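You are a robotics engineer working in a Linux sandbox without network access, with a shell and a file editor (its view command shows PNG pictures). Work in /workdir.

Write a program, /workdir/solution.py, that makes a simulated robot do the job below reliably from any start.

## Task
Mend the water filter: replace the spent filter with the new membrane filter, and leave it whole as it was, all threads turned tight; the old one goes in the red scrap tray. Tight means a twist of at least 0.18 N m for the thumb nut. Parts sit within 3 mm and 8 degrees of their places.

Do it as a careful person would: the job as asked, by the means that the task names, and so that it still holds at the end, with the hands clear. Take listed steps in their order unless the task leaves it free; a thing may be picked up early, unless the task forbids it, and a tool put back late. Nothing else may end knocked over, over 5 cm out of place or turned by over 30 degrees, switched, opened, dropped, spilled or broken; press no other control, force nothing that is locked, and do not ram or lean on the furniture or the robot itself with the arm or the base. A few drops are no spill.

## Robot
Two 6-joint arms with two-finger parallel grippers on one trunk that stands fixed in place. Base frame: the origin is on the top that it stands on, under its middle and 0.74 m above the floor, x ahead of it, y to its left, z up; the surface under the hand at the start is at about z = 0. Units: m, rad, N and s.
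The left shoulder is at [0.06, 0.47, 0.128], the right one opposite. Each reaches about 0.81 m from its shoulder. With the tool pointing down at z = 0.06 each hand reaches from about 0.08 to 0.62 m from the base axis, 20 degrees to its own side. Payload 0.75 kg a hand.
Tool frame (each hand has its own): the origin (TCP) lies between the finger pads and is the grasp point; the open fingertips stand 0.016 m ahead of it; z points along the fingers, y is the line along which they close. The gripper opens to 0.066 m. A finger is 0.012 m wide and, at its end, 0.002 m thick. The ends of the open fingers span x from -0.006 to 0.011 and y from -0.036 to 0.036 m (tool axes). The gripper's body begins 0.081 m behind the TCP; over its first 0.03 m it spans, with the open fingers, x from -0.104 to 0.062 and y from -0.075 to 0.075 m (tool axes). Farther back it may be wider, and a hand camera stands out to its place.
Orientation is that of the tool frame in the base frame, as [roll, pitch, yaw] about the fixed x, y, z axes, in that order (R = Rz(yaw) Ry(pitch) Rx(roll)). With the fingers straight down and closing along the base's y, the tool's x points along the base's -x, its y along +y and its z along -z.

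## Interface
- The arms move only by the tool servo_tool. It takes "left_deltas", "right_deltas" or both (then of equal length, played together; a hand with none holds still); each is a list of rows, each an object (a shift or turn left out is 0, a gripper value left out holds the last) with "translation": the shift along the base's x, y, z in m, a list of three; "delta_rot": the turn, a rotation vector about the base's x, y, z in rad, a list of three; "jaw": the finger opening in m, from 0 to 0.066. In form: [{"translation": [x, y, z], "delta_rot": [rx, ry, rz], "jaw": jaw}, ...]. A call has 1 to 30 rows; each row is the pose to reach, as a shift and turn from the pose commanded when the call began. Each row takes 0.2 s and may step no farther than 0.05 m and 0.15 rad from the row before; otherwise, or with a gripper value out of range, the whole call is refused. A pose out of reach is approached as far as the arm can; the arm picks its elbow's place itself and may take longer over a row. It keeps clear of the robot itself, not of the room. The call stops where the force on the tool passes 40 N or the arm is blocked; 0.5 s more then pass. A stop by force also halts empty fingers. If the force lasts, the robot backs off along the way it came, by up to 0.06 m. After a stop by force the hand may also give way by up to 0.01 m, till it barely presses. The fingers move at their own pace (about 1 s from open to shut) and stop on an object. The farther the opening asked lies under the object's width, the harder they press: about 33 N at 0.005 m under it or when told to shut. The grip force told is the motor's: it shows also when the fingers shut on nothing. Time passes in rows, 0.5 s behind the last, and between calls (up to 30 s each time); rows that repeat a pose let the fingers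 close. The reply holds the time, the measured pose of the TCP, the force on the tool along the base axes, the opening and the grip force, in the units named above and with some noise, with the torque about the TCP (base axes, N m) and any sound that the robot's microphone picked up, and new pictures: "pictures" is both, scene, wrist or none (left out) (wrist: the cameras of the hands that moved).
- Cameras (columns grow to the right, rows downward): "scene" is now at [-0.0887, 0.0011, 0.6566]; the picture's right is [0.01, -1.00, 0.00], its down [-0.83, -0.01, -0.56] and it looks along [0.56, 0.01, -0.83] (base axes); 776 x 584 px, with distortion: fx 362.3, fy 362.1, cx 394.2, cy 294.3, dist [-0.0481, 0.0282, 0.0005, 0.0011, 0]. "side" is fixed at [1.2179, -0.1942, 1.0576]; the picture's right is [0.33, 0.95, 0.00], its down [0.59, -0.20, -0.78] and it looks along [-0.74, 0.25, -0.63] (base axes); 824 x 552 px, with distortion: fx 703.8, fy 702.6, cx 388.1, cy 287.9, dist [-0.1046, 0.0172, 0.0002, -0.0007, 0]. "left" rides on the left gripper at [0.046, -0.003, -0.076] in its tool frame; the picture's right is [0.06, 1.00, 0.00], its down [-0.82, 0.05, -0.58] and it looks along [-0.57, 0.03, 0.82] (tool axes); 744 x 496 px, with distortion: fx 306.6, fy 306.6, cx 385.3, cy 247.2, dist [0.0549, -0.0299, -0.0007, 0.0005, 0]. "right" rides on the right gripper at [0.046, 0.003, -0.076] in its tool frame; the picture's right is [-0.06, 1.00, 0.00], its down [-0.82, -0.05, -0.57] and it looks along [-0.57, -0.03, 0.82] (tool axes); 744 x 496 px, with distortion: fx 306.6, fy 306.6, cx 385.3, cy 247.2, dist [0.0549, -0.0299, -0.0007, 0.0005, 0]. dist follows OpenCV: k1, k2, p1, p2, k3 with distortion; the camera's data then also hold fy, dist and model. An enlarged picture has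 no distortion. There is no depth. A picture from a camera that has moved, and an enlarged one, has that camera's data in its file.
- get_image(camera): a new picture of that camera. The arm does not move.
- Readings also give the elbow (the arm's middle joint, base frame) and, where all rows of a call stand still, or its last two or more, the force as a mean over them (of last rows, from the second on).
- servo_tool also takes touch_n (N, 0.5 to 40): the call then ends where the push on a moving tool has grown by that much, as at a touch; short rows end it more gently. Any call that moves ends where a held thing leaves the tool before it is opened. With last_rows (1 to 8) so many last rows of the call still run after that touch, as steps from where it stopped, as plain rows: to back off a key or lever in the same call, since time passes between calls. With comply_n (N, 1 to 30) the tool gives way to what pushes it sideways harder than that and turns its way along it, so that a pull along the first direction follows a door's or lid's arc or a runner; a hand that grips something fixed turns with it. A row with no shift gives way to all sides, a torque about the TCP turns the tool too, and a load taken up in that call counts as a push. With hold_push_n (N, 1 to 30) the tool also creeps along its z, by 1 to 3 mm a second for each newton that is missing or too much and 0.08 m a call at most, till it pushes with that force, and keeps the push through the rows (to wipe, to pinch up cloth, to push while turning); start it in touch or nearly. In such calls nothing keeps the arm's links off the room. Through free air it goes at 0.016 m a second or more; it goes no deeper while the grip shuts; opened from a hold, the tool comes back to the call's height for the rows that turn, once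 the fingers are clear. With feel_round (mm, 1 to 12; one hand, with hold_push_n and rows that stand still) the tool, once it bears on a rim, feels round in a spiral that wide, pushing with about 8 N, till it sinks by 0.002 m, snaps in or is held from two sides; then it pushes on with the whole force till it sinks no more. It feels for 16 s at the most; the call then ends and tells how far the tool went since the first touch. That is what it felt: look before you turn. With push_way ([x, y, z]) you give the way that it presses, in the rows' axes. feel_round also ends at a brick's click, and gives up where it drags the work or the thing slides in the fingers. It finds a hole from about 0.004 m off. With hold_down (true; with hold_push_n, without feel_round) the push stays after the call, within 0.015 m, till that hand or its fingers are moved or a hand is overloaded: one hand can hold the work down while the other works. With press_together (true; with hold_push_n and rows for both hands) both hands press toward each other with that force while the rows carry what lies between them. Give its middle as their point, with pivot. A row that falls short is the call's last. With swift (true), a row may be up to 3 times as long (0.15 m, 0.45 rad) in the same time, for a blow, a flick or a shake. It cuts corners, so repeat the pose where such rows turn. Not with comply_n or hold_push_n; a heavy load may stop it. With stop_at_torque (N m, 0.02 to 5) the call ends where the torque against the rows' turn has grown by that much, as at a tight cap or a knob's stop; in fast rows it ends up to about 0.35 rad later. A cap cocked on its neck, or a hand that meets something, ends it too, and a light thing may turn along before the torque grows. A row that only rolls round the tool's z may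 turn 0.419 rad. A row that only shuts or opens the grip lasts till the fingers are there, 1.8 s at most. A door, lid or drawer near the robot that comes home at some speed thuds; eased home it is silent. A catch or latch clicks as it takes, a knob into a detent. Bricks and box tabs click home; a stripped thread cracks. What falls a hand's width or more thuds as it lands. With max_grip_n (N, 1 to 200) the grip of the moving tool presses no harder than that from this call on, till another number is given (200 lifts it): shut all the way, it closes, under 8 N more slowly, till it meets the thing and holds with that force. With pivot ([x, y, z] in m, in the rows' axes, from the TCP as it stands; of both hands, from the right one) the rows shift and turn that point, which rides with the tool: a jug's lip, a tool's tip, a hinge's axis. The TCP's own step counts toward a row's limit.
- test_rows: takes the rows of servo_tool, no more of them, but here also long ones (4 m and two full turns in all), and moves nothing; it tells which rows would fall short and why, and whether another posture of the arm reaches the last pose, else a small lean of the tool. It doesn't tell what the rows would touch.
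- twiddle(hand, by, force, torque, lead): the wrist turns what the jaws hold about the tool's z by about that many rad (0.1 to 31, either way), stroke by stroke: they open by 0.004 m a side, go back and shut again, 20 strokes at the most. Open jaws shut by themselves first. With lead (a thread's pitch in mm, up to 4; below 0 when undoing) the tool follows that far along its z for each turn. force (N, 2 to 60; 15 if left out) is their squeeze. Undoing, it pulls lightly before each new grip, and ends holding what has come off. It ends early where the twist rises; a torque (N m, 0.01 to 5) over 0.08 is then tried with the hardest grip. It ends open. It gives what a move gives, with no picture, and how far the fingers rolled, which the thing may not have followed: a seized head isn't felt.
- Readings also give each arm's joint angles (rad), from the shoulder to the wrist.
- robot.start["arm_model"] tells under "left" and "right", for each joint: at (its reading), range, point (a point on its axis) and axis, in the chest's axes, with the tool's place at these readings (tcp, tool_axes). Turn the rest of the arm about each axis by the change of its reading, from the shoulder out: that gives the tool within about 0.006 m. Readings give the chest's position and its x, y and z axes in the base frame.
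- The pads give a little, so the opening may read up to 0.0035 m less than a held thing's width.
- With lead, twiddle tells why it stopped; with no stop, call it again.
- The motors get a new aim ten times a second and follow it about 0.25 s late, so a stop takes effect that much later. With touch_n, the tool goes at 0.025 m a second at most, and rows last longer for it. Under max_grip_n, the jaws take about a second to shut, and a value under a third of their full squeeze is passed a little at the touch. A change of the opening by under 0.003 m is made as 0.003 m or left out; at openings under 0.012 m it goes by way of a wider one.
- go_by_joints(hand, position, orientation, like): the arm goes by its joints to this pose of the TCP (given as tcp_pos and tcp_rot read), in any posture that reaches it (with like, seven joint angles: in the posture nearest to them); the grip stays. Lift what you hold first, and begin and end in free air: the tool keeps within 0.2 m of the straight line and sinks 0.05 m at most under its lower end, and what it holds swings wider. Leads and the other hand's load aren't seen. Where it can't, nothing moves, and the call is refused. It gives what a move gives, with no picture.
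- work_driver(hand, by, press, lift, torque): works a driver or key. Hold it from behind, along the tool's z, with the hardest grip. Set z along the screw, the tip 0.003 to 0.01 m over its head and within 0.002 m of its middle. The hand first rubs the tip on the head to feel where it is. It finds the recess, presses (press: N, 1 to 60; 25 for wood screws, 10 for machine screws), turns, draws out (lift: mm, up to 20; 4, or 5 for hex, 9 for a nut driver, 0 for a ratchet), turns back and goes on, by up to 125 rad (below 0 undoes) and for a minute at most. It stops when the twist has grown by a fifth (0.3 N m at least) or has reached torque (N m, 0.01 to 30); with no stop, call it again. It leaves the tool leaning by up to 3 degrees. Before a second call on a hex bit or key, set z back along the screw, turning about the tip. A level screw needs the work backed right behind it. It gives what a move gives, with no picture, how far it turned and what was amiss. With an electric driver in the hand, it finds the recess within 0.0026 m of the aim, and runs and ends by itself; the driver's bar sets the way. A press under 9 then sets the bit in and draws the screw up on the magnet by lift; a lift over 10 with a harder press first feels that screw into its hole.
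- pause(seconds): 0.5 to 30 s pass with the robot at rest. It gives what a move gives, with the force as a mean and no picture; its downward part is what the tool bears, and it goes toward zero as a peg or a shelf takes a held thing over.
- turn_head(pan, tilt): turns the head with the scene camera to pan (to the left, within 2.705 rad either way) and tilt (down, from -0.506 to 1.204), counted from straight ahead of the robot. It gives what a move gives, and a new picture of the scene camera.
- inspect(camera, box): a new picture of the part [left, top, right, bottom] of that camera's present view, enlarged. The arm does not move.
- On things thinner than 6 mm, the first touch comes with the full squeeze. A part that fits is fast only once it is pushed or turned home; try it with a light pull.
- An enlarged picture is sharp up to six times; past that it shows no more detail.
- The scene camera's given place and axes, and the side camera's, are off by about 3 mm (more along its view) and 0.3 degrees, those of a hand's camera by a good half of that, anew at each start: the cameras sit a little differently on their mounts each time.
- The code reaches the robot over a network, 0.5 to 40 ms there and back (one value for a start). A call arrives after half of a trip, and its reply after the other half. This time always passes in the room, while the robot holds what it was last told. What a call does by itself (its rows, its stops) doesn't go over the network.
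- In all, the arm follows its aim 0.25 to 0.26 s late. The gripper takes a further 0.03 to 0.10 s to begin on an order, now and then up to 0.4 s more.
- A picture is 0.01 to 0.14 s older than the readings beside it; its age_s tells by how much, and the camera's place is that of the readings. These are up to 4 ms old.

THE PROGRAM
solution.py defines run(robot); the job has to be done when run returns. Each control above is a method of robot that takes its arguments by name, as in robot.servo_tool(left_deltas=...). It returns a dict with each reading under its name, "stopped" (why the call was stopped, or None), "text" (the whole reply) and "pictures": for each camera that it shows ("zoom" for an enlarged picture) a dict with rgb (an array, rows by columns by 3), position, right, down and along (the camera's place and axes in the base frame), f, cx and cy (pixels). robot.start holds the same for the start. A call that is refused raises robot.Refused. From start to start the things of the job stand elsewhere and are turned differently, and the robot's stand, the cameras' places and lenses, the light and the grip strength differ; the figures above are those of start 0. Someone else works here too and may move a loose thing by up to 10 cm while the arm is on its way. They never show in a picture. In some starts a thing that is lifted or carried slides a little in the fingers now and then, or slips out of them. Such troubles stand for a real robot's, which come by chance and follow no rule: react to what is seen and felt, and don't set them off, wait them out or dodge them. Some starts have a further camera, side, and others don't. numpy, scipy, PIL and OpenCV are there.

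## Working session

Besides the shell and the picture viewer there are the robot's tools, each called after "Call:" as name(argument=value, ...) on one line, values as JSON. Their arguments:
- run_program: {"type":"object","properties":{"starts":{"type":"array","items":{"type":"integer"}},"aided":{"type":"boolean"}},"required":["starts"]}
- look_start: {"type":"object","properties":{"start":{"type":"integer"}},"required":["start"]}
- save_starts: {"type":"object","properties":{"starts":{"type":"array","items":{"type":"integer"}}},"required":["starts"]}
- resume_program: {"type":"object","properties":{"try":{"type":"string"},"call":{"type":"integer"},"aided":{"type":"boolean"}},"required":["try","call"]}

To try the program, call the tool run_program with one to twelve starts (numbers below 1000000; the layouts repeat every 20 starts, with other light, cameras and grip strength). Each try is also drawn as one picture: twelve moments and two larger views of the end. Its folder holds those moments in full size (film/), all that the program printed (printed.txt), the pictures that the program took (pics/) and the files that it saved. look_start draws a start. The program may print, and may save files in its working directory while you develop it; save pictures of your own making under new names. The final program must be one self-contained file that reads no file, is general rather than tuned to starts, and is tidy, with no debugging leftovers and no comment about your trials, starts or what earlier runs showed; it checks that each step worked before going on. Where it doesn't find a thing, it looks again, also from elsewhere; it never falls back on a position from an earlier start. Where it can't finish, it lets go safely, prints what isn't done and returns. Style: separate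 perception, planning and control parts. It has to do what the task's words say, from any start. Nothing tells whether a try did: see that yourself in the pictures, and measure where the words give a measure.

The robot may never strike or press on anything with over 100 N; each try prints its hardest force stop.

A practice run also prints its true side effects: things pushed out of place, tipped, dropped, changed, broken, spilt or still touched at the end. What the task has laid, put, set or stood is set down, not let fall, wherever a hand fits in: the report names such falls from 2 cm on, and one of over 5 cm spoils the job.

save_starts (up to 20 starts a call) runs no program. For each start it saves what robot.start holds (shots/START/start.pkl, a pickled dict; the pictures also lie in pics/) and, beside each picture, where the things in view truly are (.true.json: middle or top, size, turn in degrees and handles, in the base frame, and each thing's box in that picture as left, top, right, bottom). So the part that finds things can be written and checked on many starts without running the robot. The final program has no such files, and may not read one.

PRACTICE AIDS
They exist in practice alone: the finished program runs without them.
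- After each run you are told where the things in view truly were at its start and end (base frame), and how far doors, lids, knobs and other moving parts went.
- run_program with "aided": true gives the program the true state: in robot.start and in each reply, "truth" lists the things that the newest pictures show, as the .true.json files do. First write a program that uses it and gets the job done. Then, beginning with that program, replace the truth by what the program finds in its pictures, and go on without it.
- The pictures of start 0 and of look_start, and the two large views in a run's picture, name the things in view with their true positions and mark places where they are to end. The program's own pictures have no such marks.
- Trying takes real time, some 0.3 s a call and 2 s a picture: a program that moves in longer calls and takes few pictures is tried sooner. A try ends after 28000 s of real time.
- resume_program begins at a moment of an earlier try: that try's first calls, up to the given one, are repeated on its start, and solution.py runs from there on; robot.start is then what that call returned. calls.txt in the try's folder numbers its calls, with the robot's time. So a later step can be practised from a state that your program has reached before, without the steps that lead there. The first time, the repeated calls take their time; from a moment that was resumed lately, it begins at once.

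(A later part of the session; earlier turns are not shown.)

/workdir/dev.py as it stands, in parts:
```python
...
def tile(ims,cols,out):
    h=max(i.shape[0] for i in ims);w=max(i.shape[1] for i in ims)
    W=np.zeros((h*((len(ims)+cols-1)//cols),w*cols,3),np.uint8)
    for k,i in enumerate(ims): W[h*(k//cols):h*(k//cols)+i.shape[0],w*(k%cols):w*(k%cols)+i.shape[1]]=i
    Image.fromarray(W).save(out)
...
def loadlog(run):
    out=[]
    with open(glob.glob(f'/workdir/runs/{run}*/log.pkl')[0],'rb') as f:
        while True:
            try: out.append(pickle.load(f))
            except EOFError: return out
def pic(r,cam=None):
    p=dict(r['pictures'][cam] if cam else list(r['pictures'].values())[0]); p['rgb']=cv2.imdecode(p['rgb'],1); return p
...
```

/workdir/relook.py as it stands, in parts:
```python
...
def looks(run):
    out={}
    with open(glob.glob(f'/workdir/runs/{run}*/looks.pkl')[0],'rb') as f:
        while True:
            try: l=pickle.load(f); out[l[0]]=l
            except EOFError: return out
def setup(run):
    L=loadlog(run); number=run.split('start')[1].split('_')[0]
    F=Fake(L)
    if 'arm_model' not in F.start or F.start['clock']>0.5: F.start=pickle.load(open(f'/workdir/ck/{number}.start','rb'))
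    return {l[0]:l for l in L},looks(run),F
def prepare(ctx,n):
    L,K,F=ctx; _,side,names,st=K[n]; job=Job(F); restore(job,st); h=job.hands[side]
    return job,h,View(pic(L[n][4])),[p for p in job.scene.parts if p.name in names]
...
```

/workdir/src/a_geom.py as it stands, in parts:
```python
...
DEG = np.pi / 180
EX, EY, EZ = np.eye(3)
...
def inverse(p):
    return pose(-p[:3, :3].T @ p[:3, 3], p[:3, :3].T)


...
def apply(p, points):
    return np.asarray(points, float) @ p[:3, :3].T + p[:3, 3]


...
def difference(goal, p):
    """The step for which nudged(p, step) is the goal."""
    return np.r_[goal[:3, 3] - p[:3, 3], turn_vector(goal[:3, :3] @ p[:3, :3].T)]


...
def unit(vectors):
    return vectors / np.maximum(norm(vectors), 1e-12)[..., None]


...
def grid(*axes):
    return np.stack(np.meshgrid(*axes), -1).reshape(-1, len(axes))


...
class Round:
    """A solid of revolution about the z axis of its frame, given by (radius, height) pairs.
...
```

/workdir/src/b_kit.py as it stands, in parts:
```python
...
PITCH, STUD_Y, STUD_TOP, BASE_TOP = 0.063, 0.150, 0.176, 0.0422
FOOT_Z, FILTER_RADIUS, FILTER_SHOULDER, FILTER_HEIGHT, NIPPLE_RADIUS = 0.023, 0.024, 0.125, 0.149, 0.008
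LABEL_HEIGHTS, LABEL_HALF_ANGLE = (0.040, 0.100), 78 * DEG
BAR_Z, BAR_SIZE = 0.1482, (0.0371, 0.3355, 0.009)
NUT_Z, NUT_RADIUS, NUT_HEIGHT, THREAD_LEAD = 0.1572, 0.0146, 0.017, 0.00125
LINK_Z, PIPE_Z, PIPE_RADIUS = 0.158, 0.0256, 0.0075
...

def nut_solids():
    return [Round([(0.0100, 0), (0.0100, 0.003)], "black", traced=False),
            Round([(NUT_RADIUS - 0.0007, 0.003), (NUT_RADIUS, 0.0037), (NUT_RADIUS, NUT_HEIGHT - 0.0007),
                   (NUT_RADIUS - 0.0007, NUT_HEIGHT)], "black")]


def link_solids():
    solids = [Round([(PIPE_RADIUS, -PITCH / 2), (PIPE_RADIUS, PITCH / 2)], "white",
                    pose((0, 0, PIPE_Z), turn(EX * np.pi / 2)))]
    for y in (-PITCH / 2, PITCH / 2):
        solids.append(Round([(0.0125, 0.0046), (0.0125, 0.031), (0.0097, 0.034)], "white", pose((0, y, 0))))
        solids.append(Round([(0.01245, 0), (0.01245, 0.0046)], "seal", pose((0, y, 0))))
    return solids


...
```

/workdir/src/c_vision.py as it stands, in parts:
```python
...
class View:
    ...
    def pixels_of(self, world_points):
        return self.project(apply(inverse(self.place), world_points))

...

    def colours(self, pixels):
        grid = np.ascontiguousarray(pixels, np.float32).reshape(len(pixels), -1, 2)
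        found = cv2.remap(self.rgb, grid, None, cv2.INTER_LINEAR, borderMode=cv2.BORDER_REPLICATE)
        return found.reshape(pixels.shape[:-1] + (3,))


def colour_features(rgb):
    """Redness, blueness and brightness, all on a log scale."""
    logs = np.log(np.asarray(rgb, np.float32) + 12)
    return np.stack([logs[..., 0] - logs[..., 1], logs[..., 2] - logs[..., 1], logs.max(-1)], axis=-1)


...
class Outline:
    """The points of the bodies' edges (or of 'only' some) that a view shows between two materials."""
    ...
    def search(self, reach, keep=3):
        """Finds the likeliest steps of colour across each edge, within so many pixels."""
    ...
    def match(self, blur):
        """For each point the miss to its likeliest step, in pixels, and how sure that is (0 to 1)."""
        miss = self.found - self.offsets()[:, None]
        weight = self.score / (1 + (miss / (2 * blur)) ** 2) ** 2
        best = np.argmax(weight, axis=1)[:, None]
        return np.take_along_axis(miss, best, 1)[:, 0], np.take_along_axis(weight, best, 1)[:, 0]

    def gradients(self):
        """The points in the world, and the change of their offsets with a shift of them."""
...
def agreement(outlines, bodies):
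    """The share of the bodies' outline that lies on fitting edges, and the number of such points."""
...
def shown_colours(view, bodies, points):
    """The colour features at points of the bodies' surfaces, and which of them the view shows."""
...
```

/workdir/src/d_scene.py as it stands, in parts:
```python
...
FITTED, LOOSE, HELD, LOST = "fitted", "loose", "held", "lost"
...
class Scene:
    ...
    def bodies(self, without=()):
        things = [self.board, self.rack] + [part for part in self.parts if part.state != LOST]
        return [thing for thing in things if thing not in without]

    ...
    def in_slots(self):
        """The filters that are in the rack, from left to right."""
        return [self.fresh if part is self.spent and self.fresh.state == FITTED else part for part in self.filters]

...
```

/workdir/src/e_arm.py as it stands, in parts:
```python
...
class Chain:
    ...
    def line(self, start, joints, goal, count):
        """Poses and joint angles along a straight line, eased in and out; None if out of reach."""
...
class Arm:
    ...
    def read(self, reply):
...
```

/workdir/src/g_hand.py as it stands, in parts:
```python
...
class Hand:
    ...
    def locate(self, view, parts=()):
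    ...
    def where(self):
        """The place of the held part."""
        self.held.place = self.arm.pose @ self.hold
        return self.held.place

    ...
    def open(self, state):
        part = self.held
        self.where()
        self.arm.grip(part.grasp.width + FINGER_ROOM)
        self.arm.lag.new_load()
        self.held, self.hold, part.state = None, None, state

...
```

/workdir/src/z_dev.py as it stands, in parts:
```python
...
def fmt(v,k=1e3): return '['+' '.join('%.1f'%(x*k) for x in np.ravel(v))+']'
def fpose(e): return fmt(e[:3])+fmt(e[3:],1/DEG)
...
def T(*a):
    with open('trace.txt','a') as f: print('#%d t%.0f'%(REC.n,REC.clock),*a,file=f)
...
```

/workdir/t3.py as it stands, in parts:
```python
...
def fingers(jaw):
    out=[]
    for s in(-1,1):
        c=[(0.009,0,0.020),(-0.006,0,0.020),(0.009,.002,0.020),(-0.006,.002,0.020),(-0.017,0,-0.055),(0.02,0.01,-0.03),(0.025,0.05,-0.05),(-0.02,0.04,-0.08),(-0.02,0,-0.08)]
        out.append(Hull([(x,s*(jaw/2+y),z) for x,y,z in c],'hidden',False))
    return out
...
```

```bash
cd /workdir && export OMP_NUM_THREADS=1 && python3 - <<'E'
from dev import *
L={l[0]:l for l in loadlog('008_start8')}
ims=[]
for n in (355,362,365,367,381,383):
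    im=pic(L[n][4])['rgb']
    ims.append(cv2.resize(im[130:400,230:540],None,fx=2,fy=2,interpolation=cv2.INTER_CUBIC))
tile(ims,3,'v/a.png')
E
```

```text
(no output)
```

View /workdir/v/a.png

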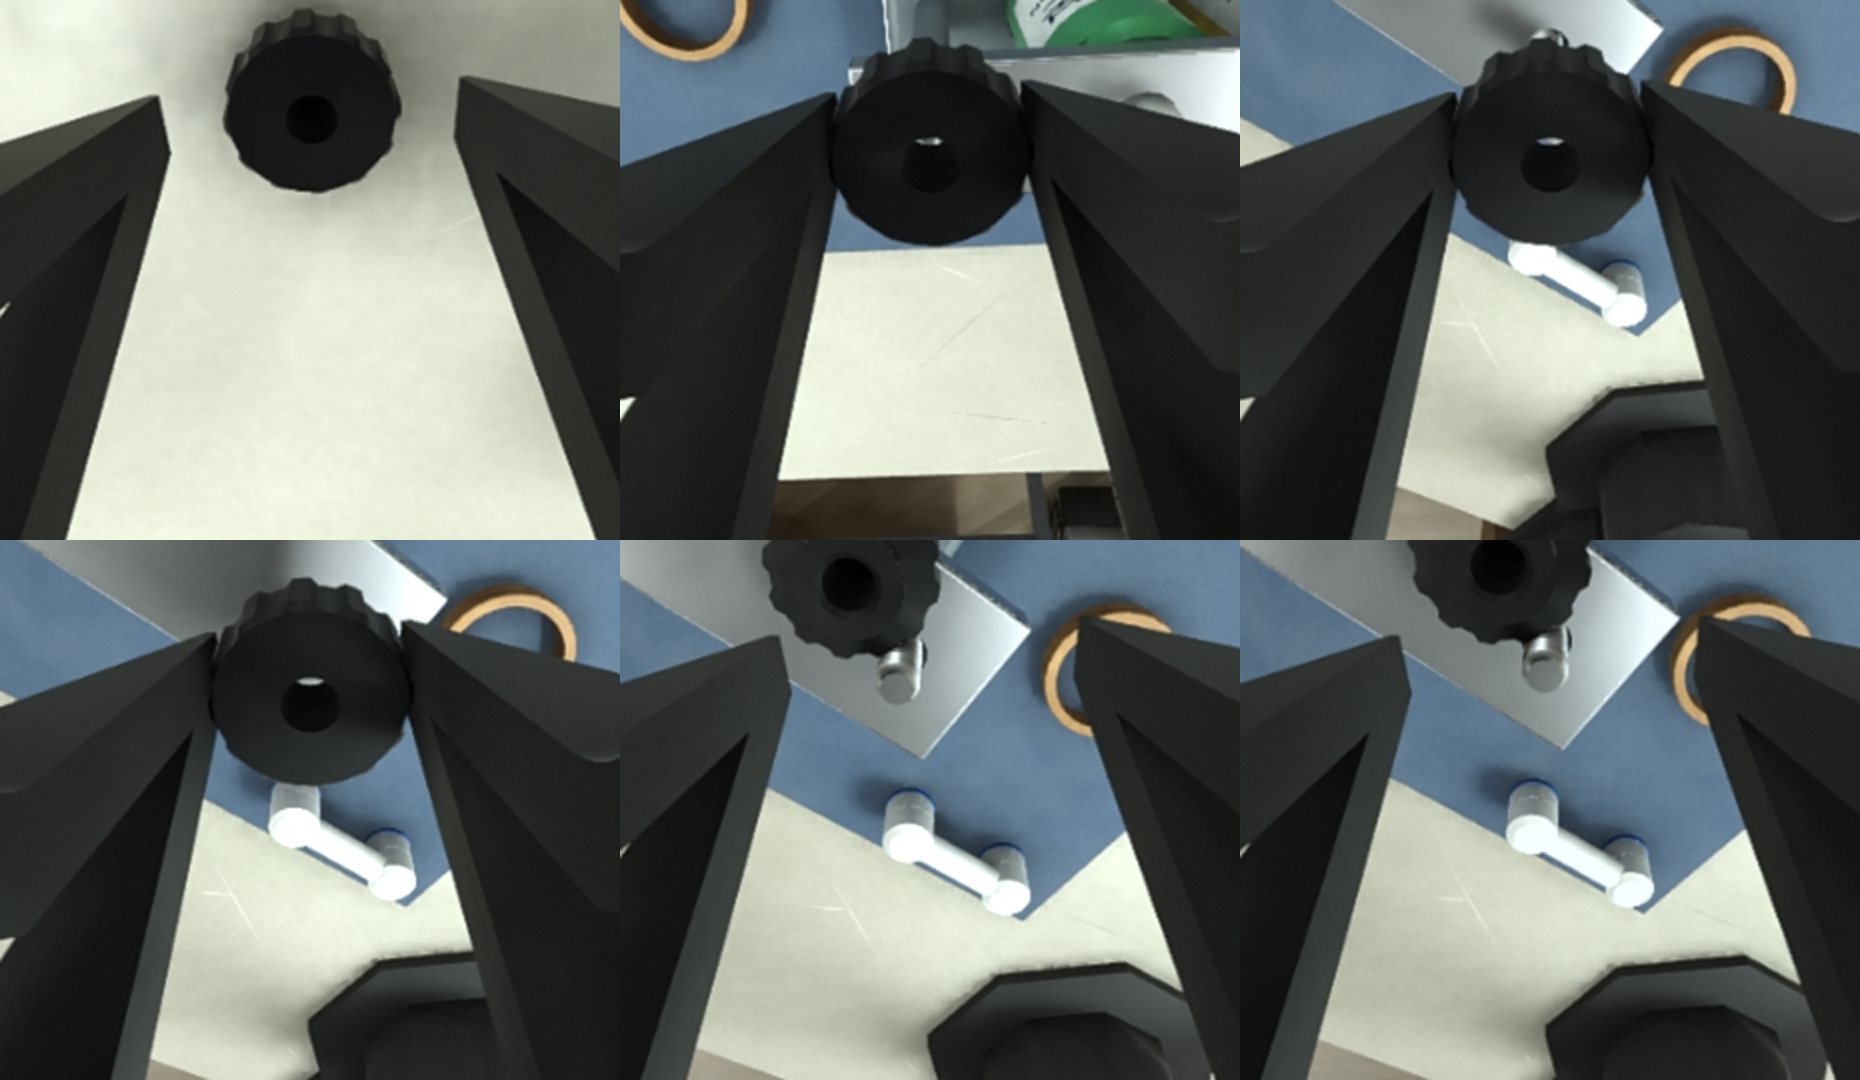

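```bash
cd /workdir && export OMP_NUM_THREADS=1 && python3 - <<'E'
from dev import *
L={l[0]:l for l in loadlog('008_start1')}
ims=[]
for n in (266,268,274,276,278,292):
    ims.append(pic(L[n][4])['rgb'])
tile(ims,2,'v/a.png')
E
grep -h "new filter" runs/008_start{1,4,5,8,11}/trace.txt | grep -o "^#[0-9]* \|yaw [-0-9.]*/[-0-9]*" | paste -sd' ' | fold -w 200
```

```text
#263  #266  yaw -7.7/0 #268  yaw -7.7/0 #274  yaw -7.7/0 #276  yaw -0.3/7 #278  yaw -0.3/7 #292  yaw -0.3/7 #271  #274  yaw -5.8/0 #276  yaw -5.8/0 #282  yaw -5.9/0 #284  yaw -0.0/6 #286  yaw -0.1/6 #
295  yaw -0.0/6 #305  yaw -0.2/7 #273  #276  yaw -5.7/0 #278  yaw -5.7/0 #283  yaw -5.7/0 #285  yaw 0.3/6 #287  yaw 0.2/6 #296  yaw 0.2/6 #275  #278  yaw 67.6/67 #280  yaw 67.6/67 #285  yaw 67.7/67 #2
88  yaw 0.2/0 #290  yaw -0.0/-1 #300  yaw 0.0/-1 #257  #260  yaw 68.5/72 #262  yaw 68.5/72 #268  yaw 68.5/73 #270  yaw -0.2/4 #272  yaw -0.1/4 #282  yaw -0.3/4Traceback (most recent call last):
  File "<stdin>", line 5, in <module>
KeyError: 266
```

View /workdir/v/a.png

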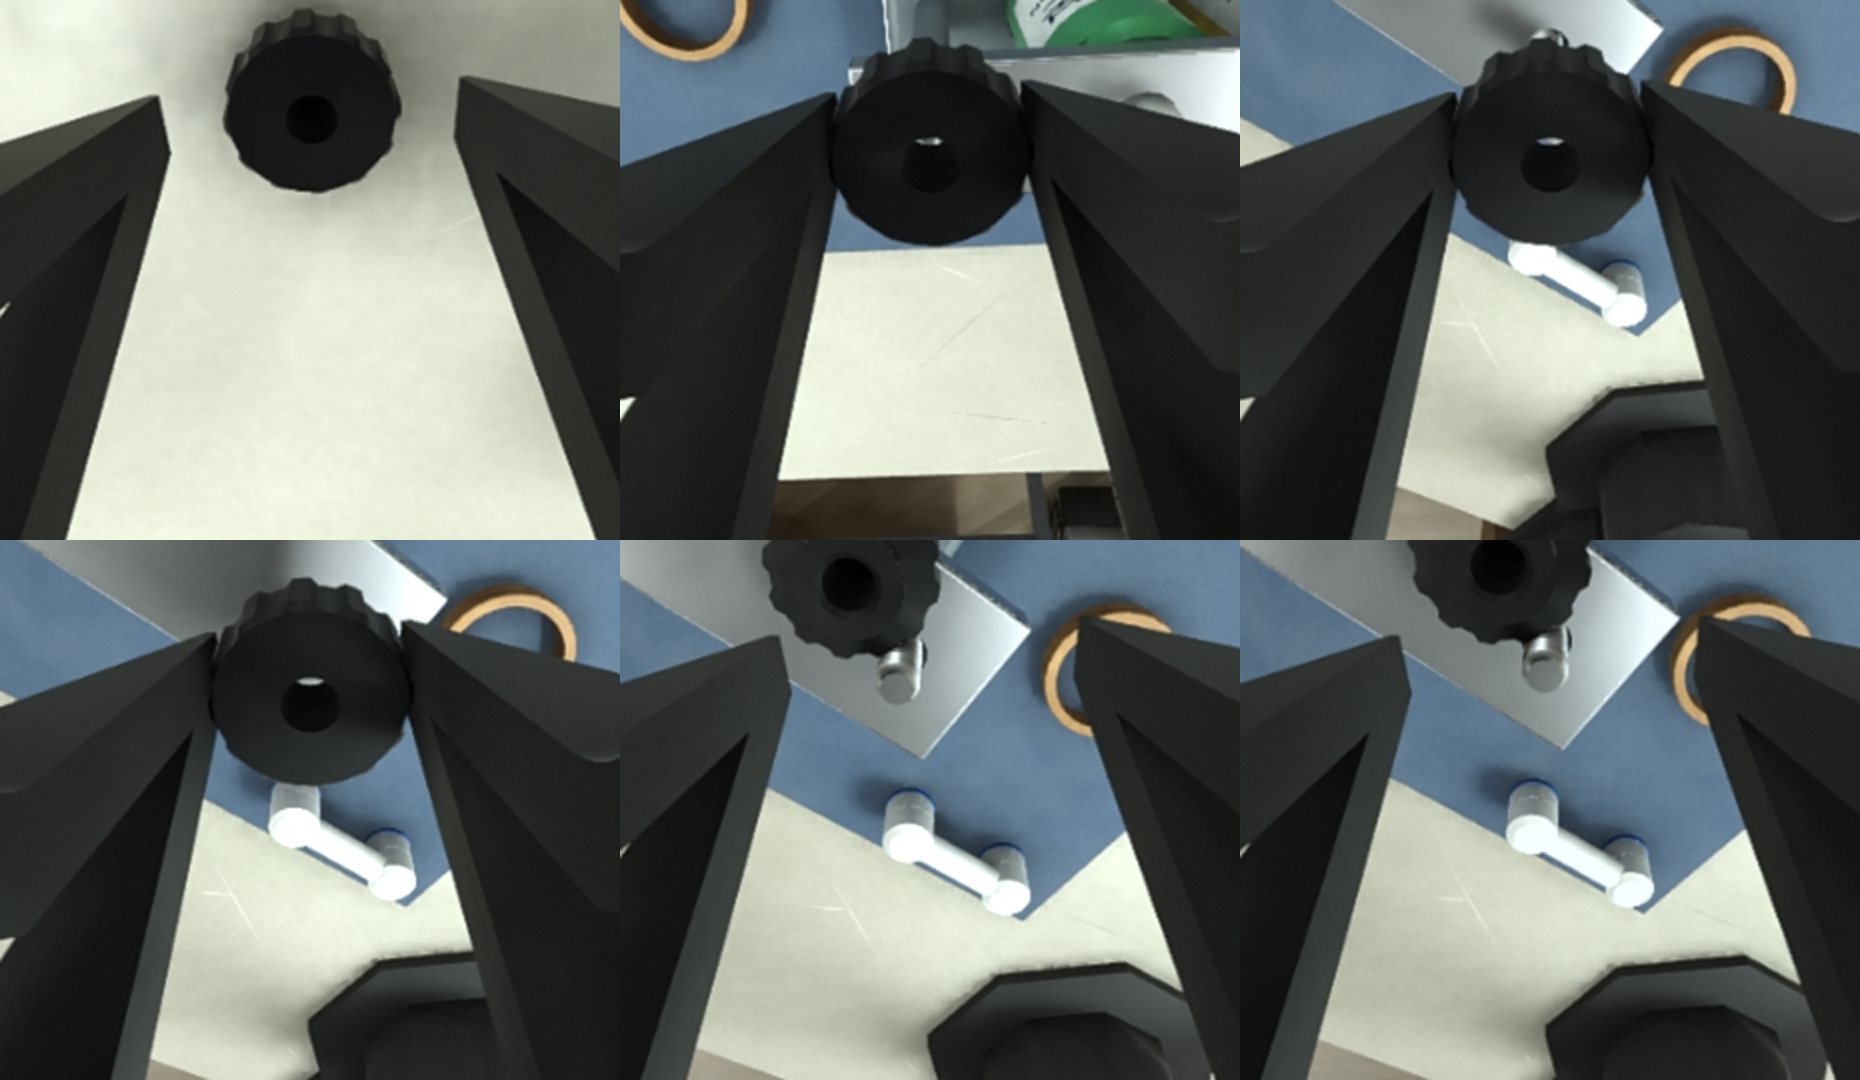

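```bash
cd /workdir && export OMP_NUM_THREADS=1 && sed -i "s#glob.glob(f'/workdir/runs/{run}\*/log.pkl')\[0\]#sorted(glob.glob(f'/workdir/runs/{run}*/log.pkl'))[0]#" dev.py && sed -i "s#glob.glob(f'/workdir/runs/{run}\*/looks.pkl')\[0\]#sorted(glob.glob(f'/workdir/runs/{run}*/looks.pkl'))[0]#" relook.py && python3 - <<'E'
from dev import *
L={l[0]:l for l in loadlog('008_start1')}
ims=[]
for n in (266,268,274,276,278,292):
    ims.append(pic(L[n][4])['rgb'])
tile(ims,2,'v/a.png')
E
```

```text
(no output)
```

View /workdir/v/a.png

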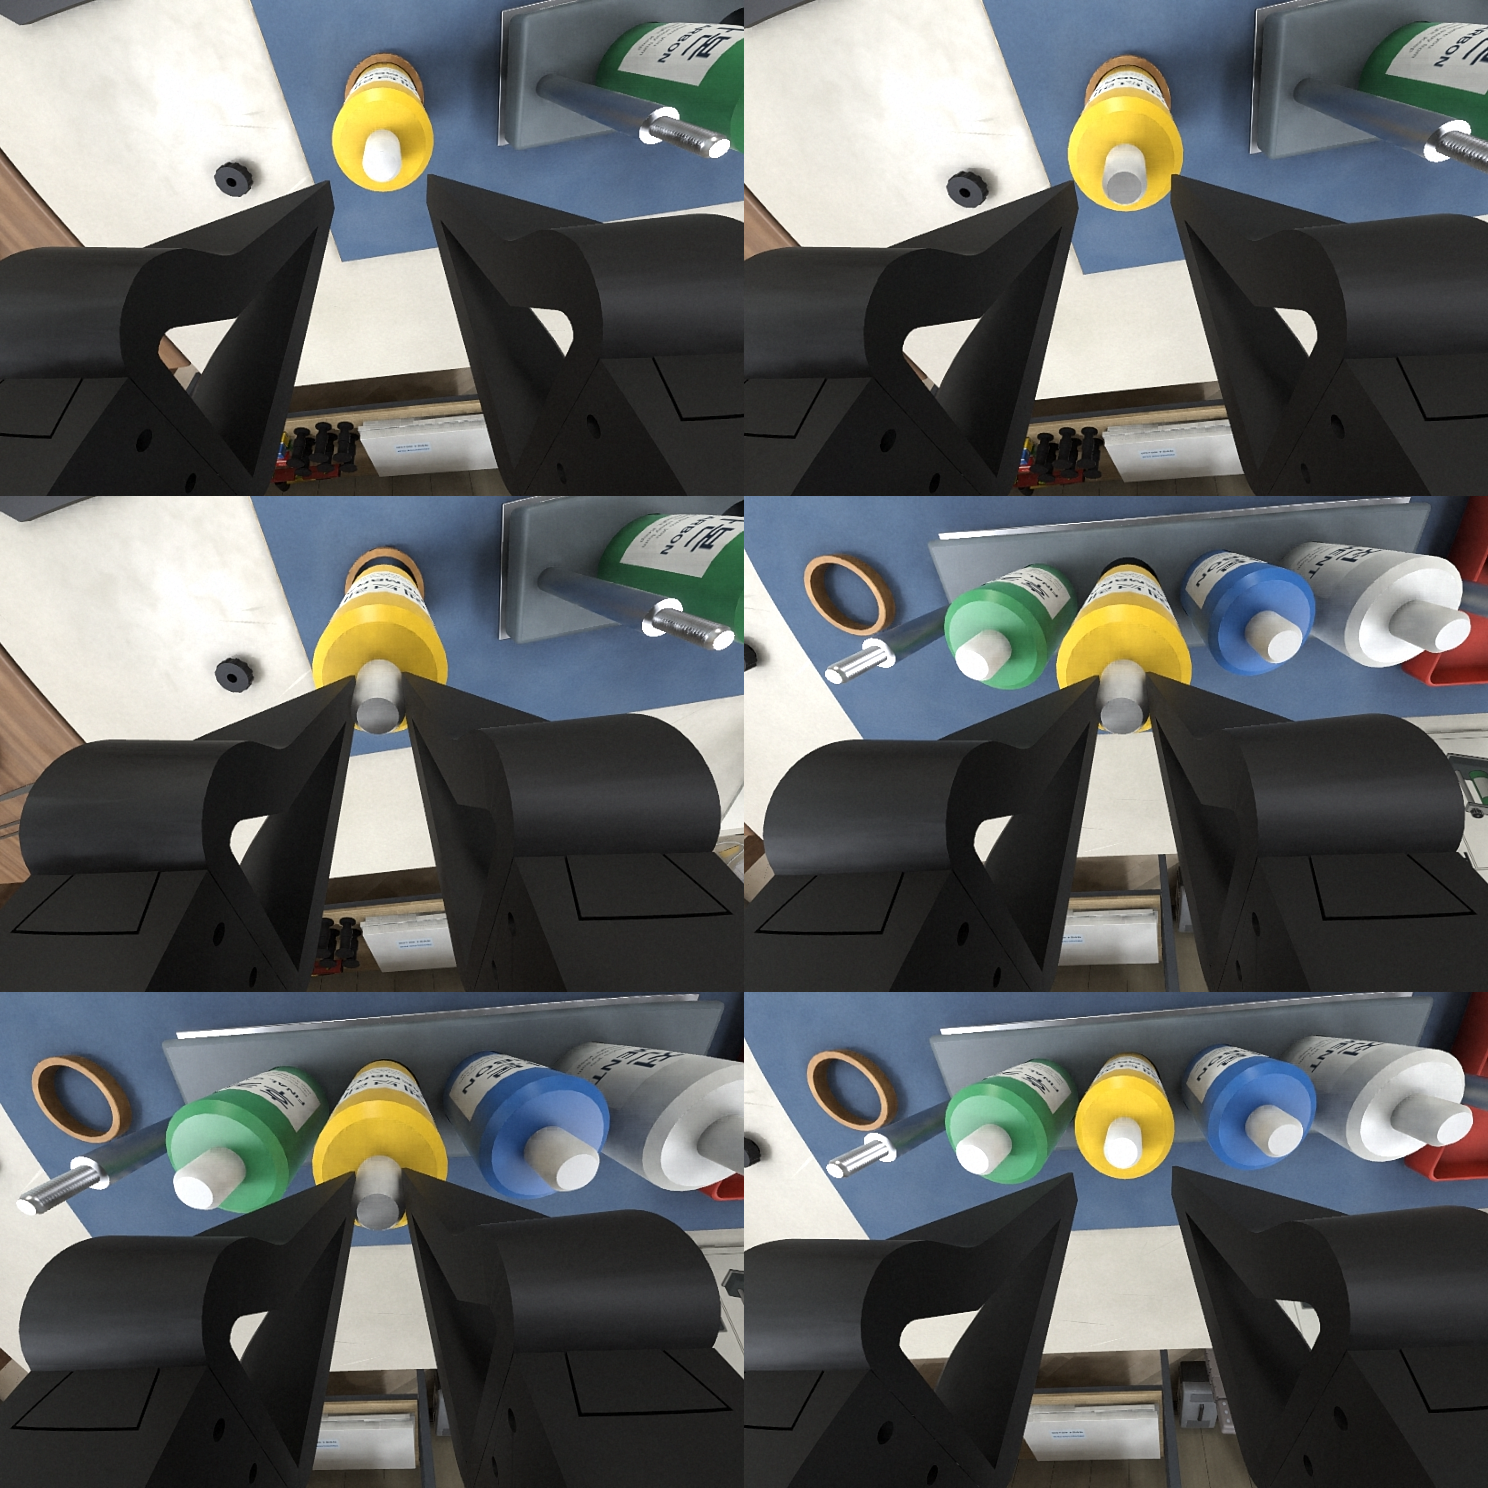

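```bash
cd /workdir && export OMP_NUM_THREADS=1 && cat > t25.py <<'E'
from relook import *
ims=[]
for run,ns in (('008_start1',(266,276,292,354)),('008_start8',(278,288,300))):
    ctx=setup(run)
    for n in ns:
        job,h,view,parts=prepare(ctx,n); S=job.scene
        h.locate(view,parts+[p for p in S.in_slots() if p.state==FITTED])
        for part in S.filters+[S.fresh]:
            if part is S.spent: continue
            ang,z=grid(np.arange(60,300,0.5)*DEG,np.arange(0.11,0.03,-0.001)).T
            out=np.c_[np.cos(ang),np.sin(ang),0*z]
            P=apply(part.place,out*FILTER_RADIUS+np.outer(z,EZ))
            f,shown=shown_colours(view,S.bodies()+[h.fingers],P)
            if shown.mean()<0.15: continue
            im=(view.colours(view.pixels_of(P))*shown[:,None]).reshape(80,480,3).astype(np.uint8).copy()
            for a in (102,180,258): cv2.line(im,(2*(a-60),0),(2*(a-60),8),(255,0,255))
            cv2.putText(im,'%d %s'%(n,part.name),(0,76),0,.35,(255,0,0))
            ims.append(im)
tile(ims,3,'v/a.png'); print(len(ims))
E
python3 t25.py
```

```text
Traceback (most recent call last):
  File "/workdir/t25.py", line 13, in <module>
    f,shown=shown_colours(view,S.bodies()+[h.fingers],P)
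            ~~~~~~~~~~~~~^^^^^^^^^^^^^^^^^^^^^^^^^^^^^^^
  File "src", line 662, in shown_colours
  File "src", line 418, in colours
cv2.error: OpenCV(4.12.0) /io/opencv/modules/imgproc/src/imgwarp.cpp:1713: error: (-215:Assertion failed) dst.cols < SHRT_MAX && dst.rows < SHRT_MAX && src.cols < SHRT_MAX && src.rows < SHRT_MAX in function 'remap'
```

View /workdir/v/a.png

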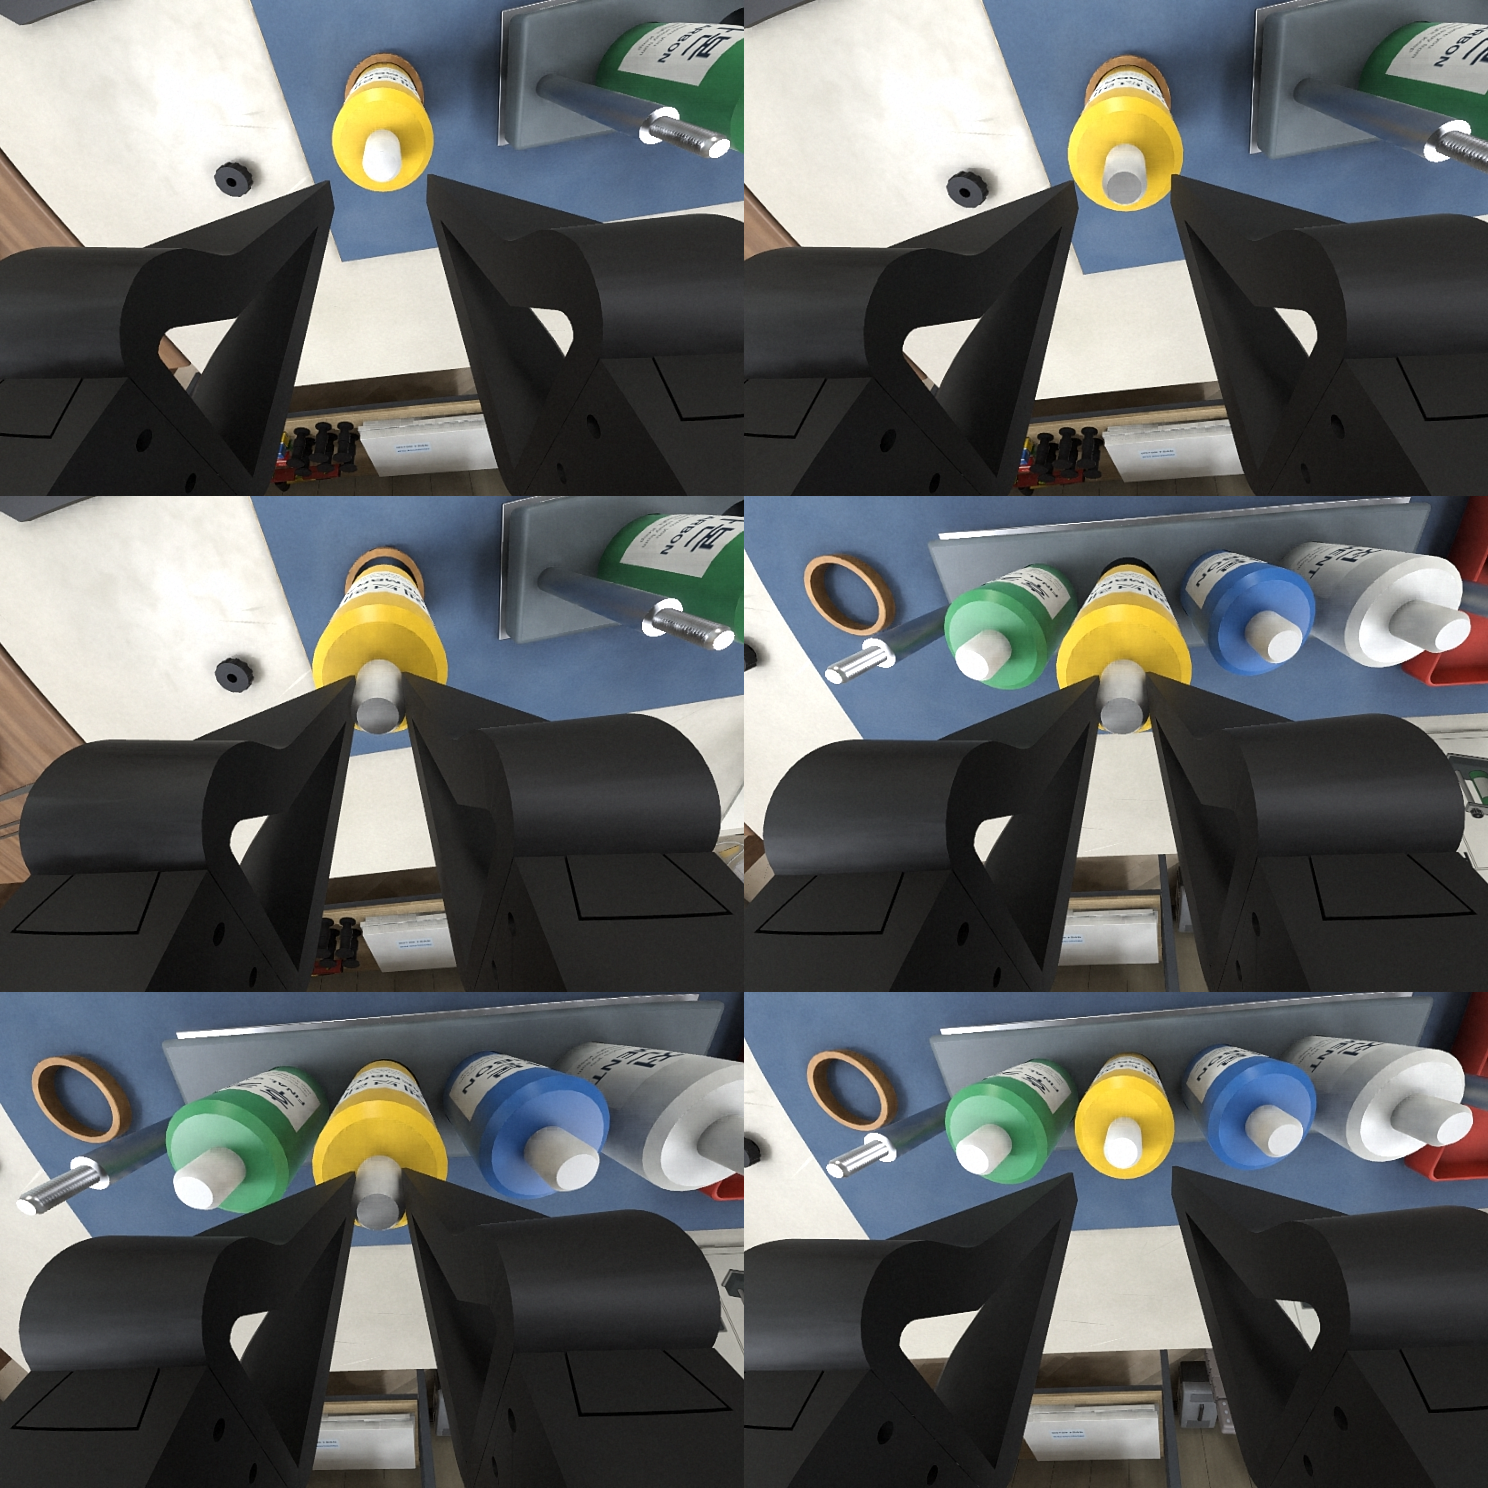

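```bash
cd /workdir && export OMP_NUM_THREADS=1 && python3 - <<'E'
p='src/c_vision.py'; s=open(p).read()
old=s[s.index("    def colours(self, pixels):"):s.index("def colour_features")]
new='''    def colours(self, pixels):
        count = pixels.size // 2
        sheet = np.resize(np.asarray(pixels, np.float32), (count // 512 + 1, 512, 2))
        found = cv2.remap(self.rgb, sheet, None, cv2.INTER_LINEAR, borderMode=cv2.BORDER_REPLICATE)
        return found.reshape(-1, 3)[:count].reshape(pixels.shape[:-1] + (3,))


'''
open(p,'w').write(s.replace(old,new))
E
rm v/a.png; python3 t25.py
```

```text
19
```

View /workdir/v/a.png

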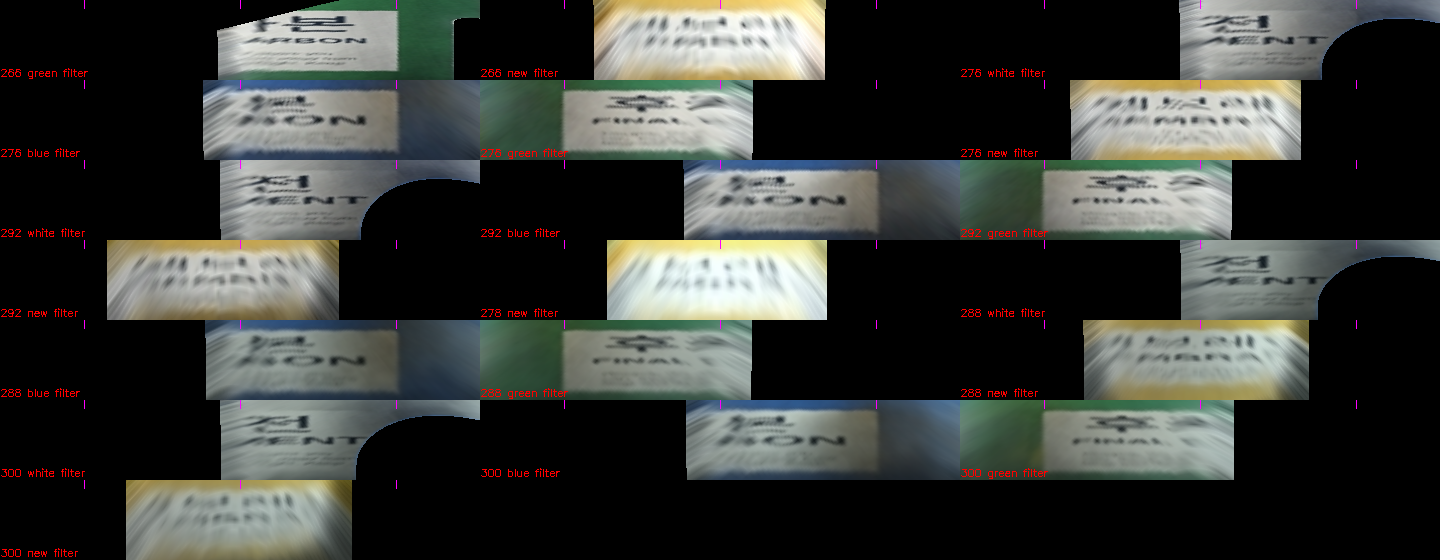

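```bash
cd /workdir && export OMP_NUM_THREADS=1 && cat > t26.py <<'E'
from relook import *
import re
rows=[]
for run in ('008_start0','008_start1','008_start4','008_start5','008_start8','008_start11','008_start16'):
    ctx=setup(run); txt=open(f'runs/{run}/trace.txt').read()
    for step in (3,4):
        seg=txt.split(f'===== {step} ')[1].split('=====')[0]
        ns=[int(m) for m in re.findall(r'#(\d+) t\d+ . look True',seg)]
        for k,n in enumerate(ns[:-4]):
            job,h,view,parts=prepare(ctx,n); S=job.scene
            if not parts or h.held: continue
            nut=parts[0]; h.locate(view,parts)
            o=Outline(view,S.bodies()+[h.fingers],2.0,[nut]); o.search(4); miss,w=o.match(1.5)
            P,sl=o.gradients(); loc=o.points; rad=unit(loc*(1,1,0))@nut.place[:3,:3].T
            dr=miss/np.sum(sl*rad,axis=1)
            g=np.where(loc[:,2]<0.0038,0,np.where(loc[:,2]>0.0162,2,1)); ok=w>0.1
            rel=apply(inverse(S.rack.place),nut.place[:3,3])-(0,np.sign(nut.place[1,3])*STUD_Y,NUT_Z)
            relt=h.fingers.place[:3,:3].T@(rel*(1,1,0))
            rows.append([k,*(relt[:2]*1e3),rel[2]*1e3]+[np.mean(dr[ok&(g==j)])*1e3 if (ok&(g==j)).any() else np.nan for j in range(3)]+[(ok&(g==j)).sum() for j in range(3)])
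rows=np.array(rows); np.save('v/nutrows.npy',rows)
for k in range(10):
    r=rows[rows[:,0]==k]
    if len(r): print(k,len(r),np.nanmean(r,0)[1:],np.nanstd(r,0)[1:7])
E
timeout 550 python3 t26.py 2>&1 | tail -12
```

```text
0 14 [-0.16  0.04  0.12 -0.53  0.21  0.03 36.5  10.   52.71] [0.03 0.06 0.08 0.08 0.06 0.04]
1 14 [-0.18  0.05 -0.09 -0.4   0.26 -0.02 33.57 14.36 54.79] [0.04 0.08 0.14 0.03 0.05 0.02]
2 14 [ 0.17  0.03  0.44 -0.16  0.2   0.   19.5  19.   70.5 ] [0.13 0.2  0.16 0.11 0.07 0.03]
3 14 [ 0.12  0.01  1.67 -0.17  0.19 -0.02 19.36 18.5  69.93] [0.08 0.21 0.27 0.16 0.07 0.02]
4 14 [ 0.16 -0.    2.78 -0.2   0.16 -0.03 21.43 18.07 69.21] [0.1  0.19 0.34 0.11 0.06 0.02]
5 14 [ 0.11  0.01  4.   -0.26  0.16 -0.03 20.43 17.86 68.29] [0.07 0.23 0.44 0.07 0.08 0.03]
6 8 [ 0.1   0.06  5.41 -0.29  0.14 -0.03 22.88 17.75 66.75] [0.15 0.2  0.5  0.09 0.09 0.02]
7 8 [ 0.18  0.16  6.48 -0.32  0.12 -0.04 21.25 17.75 66.12] [0.13 0.2  0.29 0.11 0.09 0.03]
8 5 [ 0.12  0.15  7.54 -0.41  0.15 -0.03 21.4  17.   62.8 ] [0.12 0.18 0.27 0.07 0.12 0.01]
```

```bash
cd /workdir && export OMP_NUM_THREADS=1 && python3 - <<'E'
p='src/b_kit.py'; s=open(p).read()
old=s[s.index("def nut_solids():"):s.index("def link_solids")]
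new='''def nut_solids():
    return [Round([(0.0070, 0), (0.0070, 0.003)], "black", traced=False),
            Round([(0.0135, 0.003), (NUT_RADIUS, 0.0055), (NUT_RADIUS, 0.0160), (0.0139, NUT_HEIGHT)], "black")]


'''
s=s.replace(old,new).replace("0.1572, 0.0146, 0.017","0.1572, 0.0147, 0.017").replace("78 * DEG","79 * DEG")
open(p,'w').write(s)
E
sed -i 's/loc\[:,2\]<0.0038/loc[:,2]<0.0056/; s/loc\[:,2\]>0.0162/loc[:,2]>0.0159/' t26.py
cat > t27.py <<'E'
# held nut: refit repeatedly, print the hold in the tool frame against the one at closing
from relook import *
import re
for run in ('008_start0','008_start1','008_start4','008_start5','008_start8','008_start11','008_start16'):
    ctx=setup(run); txt=open(f'runs/{run}/trace.txt').read()
    for step in (3,4,9):
        if f'===== {step} ' not in txt: continue
        seg=txt.split(f'===== {step} ')[1].split('=====')[0]
        ns=[int(m) for m in re.findall(r'#(\d+) t\d+ . look .*hold',seg)]
        out=[]
        for n in ns[:3]:
            job,h,view,parts=prepare(ctx,n); h0=h.hold0
            for _ in range(3): h.locate(view,parts)
            out.append(fpose(difference(h.hold,h0))+' %.2f'%agreement(h.outlines,[h.held])[0])
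        print(run[4:],step,fmt(h0[:3,3]),*out)
E
(timeout 550 python3 t26.py 2>&1 | tail -12) & timeout 550 python3 t27.py; wait
```

```text
0 14 [-0.09  0.05  0.27 -0.42  0.12  0.02 37.14  8.36 53.71] [0.04 0.02 0.12 0.04 0.05 0.03]
1 14 [-0.03  0.06  0.3  -0.35  0.15 -0.03 35.79 11.86 69.5 ] [0.06 0.06 0.13 0.04 0.03 0.02]
2 14 [ 0.25  0.04  0.69 -0.13  0.1  -0.02 21.93 16.   77.71] [0.1  0.25 0.25 0.11 0.05 0.02]
3 14 [ 0.21  0.05  1.89 -0.16  0.1  -0.03 22.64 15.79 77.5 ] [0.06 0.24 0.25 0.13 0.04 0.02]
4 14 [ 0.21  0.03  2.93 -0.14  0.08 -0.03 24.79 15.29 76.79] [0.07 0.23 0.3  0.09 0.05 0.02]
5 14 [ 0.16  0.03  4.15 -0.18  0.06 -0.03 24.29 14.86 76.64] [0.06 0.23 0.38 0.08 0.05 0.02]
6 8 [ 0.13  0.1   5.55 -0.22  0.04 -0.03 25.62 14.88 72.75] [0.13 0.23 0.43 0.08 0.05 0.03]
7 8 [ 0.19  0.18  6.59 -0.24  0.03 -0.04 24.38 14.88 73.62] [0.06 0.2  0.17 0.11 0.06 0.03]
8 5 [ 0.15  0.16  7.66 -0.29  0.05 -0.02 24.8  14.6  72.4 ] [0.02 0.21 0.15 0.1  0.08 0.02]
start0 3 [-0.7 -0.1 21.7] [0.2 0.1 0.1][-0.1 -0.0 -0.0] 0.82 [0.4 0.1 -0.0][0.9 1.8 -145.5] 0.78 [-0.4 0.1 1.1][-0.1 2.1 -145.5] 0.80
start0 4 [-0.0 0.0 19.6] [-0.3 0.1 0.1][-0.1 0.5 -0.0] 0.81 [-0.4 0.0 0.4][0.3 0.7 115.7] 0.80 [-0.4 -0.0 0.4][0.2 0.7 115.7] 0.83
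start1 3 [0.3 -0.0 20.4] [-0.2 0.1 0.6][-0.1 0.7 -0.0] 0.84 [-0.1 0.1 0.5][-0.6 1.0 -133.7] 0.80 [-0.6 0.2 1.0][0.0 0.9 -133.7] 0.86
start1 4 [1.2 -0.1 20.4] [0.5 0.1 -0.1][-0.0 -0.0 -0.0] 0.82 [0.4 0.1 0.1][2.1 -0.4 110.7] 0.80 [0.1 -0.1 0.6][2.8 -0.0 110.7] 0.78
start1 9 [-0.6 -0.0 20.3] [-0.8 -0.2 0.4][-0.0 0.4 0.0] 0.78 [-0.9 -0.2 0.5][-0.1 0.4 0.0] 0.78 [-0.7 -0.1 0.4][-0.1 0.6 0.0] 0.83
start4 3 [0.2 -0.1 19.7] [0.1 0.2 0.6][-0.0 1.1 -0.0] 0.81 [0.2 0.1 0.5][1.0 1.6 -140.1] 0.80 [0.2 0.1 0.6][1.0 1.6 -140.1] 0.79
start4 4 [-0.7 0.1 22.0] [0.3 -0.1 -0.1][0.0 -0.1 0.0] 0.77 [0.2 -0.1 -0.0][0.9 1.0 120.6] 0.76 [0.2 -0.1 0.0][1.0 1.1 120.6] 0.81
start4 9 [0.4 0.1 21.0] [-0.4 -0.1 0.1][0.1 1.0 0.0] 0.79 [0.0 -0.1 -0.6][-0.1 -0.2 0.0] 0.71 [-0.4 -0.2 0.1][-0.0 1.0 0.0] 0.82
start5 3 [0.5 0.0 20.4] [0.1 0.0 -0.0][-0.0 -0.1 -0.0] 0.87 [-0.4 0.1 0.5][-2.1 0.2 -141.7] 0.85 [-0.8 0.1 1.2][-3.1 0.5 -141.7] 0.80
start5 4 [1.0 0.0 20.8] [0.1 -0.0 0.2][0.1 1.1 -0.0] 0.79 [0.0 -0.0 0.4][1.1 0.8 112.5] 0.83 [-0.1 -0.0 0.5][0.7 0.6 112.5] 0.87
start5 9 [-0.1 0.0 20.7] [0.1 0.2 -0.3][0.1 -0.0 -0.0] 0.83 [-0.0 0.1 -0.1][-0.0 -0.1 -0.0] 0.85 [-0.0 0.2 -0.0][0.1 0.1 -0.0] 0.85
start8 3 [1.5 0.1 21.3] [-0.0 0.0 0.0][-0.0 0.3 -0.0] 0.83 [-0.1 -0.0 0.1][-0.2 -1.5 -141.5] 0.81 [-0.1 -0.1 0.1][-0.9 -1.3 -141.5] 0.81
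start8 4 [0.5 -0.1 21.3] [-0.1 0.1 0.7][-0.1 1.2 -0.0] 0.82 [-0.0 0.0 0.7][-0.1 0.3 110.8] 0.80 [-0.2 0.1 0.8][-1.2 -0.2 110.8] 0.81
start8 9 [1.4 0.1 21.5] [-0.2 -0.1 -0.1][0.1 0.7 0.0] 0.76 [-0.3 -0.1 -0.1][0.0 0.2 0.0] 0.82 [-0.2 -0.0 -0.2][0.0 0.8 0.0] 0.77
start11 3 [0.5 0.1 19.8] [0.1 0.1 -0.1][-0.0 -0.3 -0.0] 0.83 [-0.5 0.1 0.9][-1.9 0.1 -136.9] 0.75 [-0.6 0.1 1.0][-1.8 0.0 -136.9] 0.75
start11 4 [1.4 -0.1 21.7] [0.1 0.1 0.2][-0.0 0.6 -0.0] 0.84 [0.4 0.0 0.0][0.2 0.1 107.2] 0.78 [0.3 0.0 0.2][0.0 -0.0 107.2] 0.82
start11 9 [-0.4 -0.1 21.0] [-0.1 0.1 0.5][-0.0 0.5 -0.0] 0.76 [-0.2 0.1 0.5][-0.1 0.4 -0.0] 0.81 [-0.3 0.2 0.7][0.0 0.3 -0.1] 0.78
start16 3 [-0.2 -0.0 21.2] [-0.1 0.2 -0.0][-0.1 -0.3 -0.0] 0.81 [-0.3 0.1 0.2][-0.8 0.4 -140.9] 0.82 [-0.7 0.2 0.8][-2.0 0.8 -140.9] 0.74
start16 4 [-1.2 -0.1 21.8] [0.3 0.1 -0.3][0.1 -0.0 -0.0] 0.86 [-0.7 -0.1 1.2][0.4 -0.8 115.0] 0.80 [-1.0 -0.1 1.7][1.1 -0.4 115.0] 0.82
```

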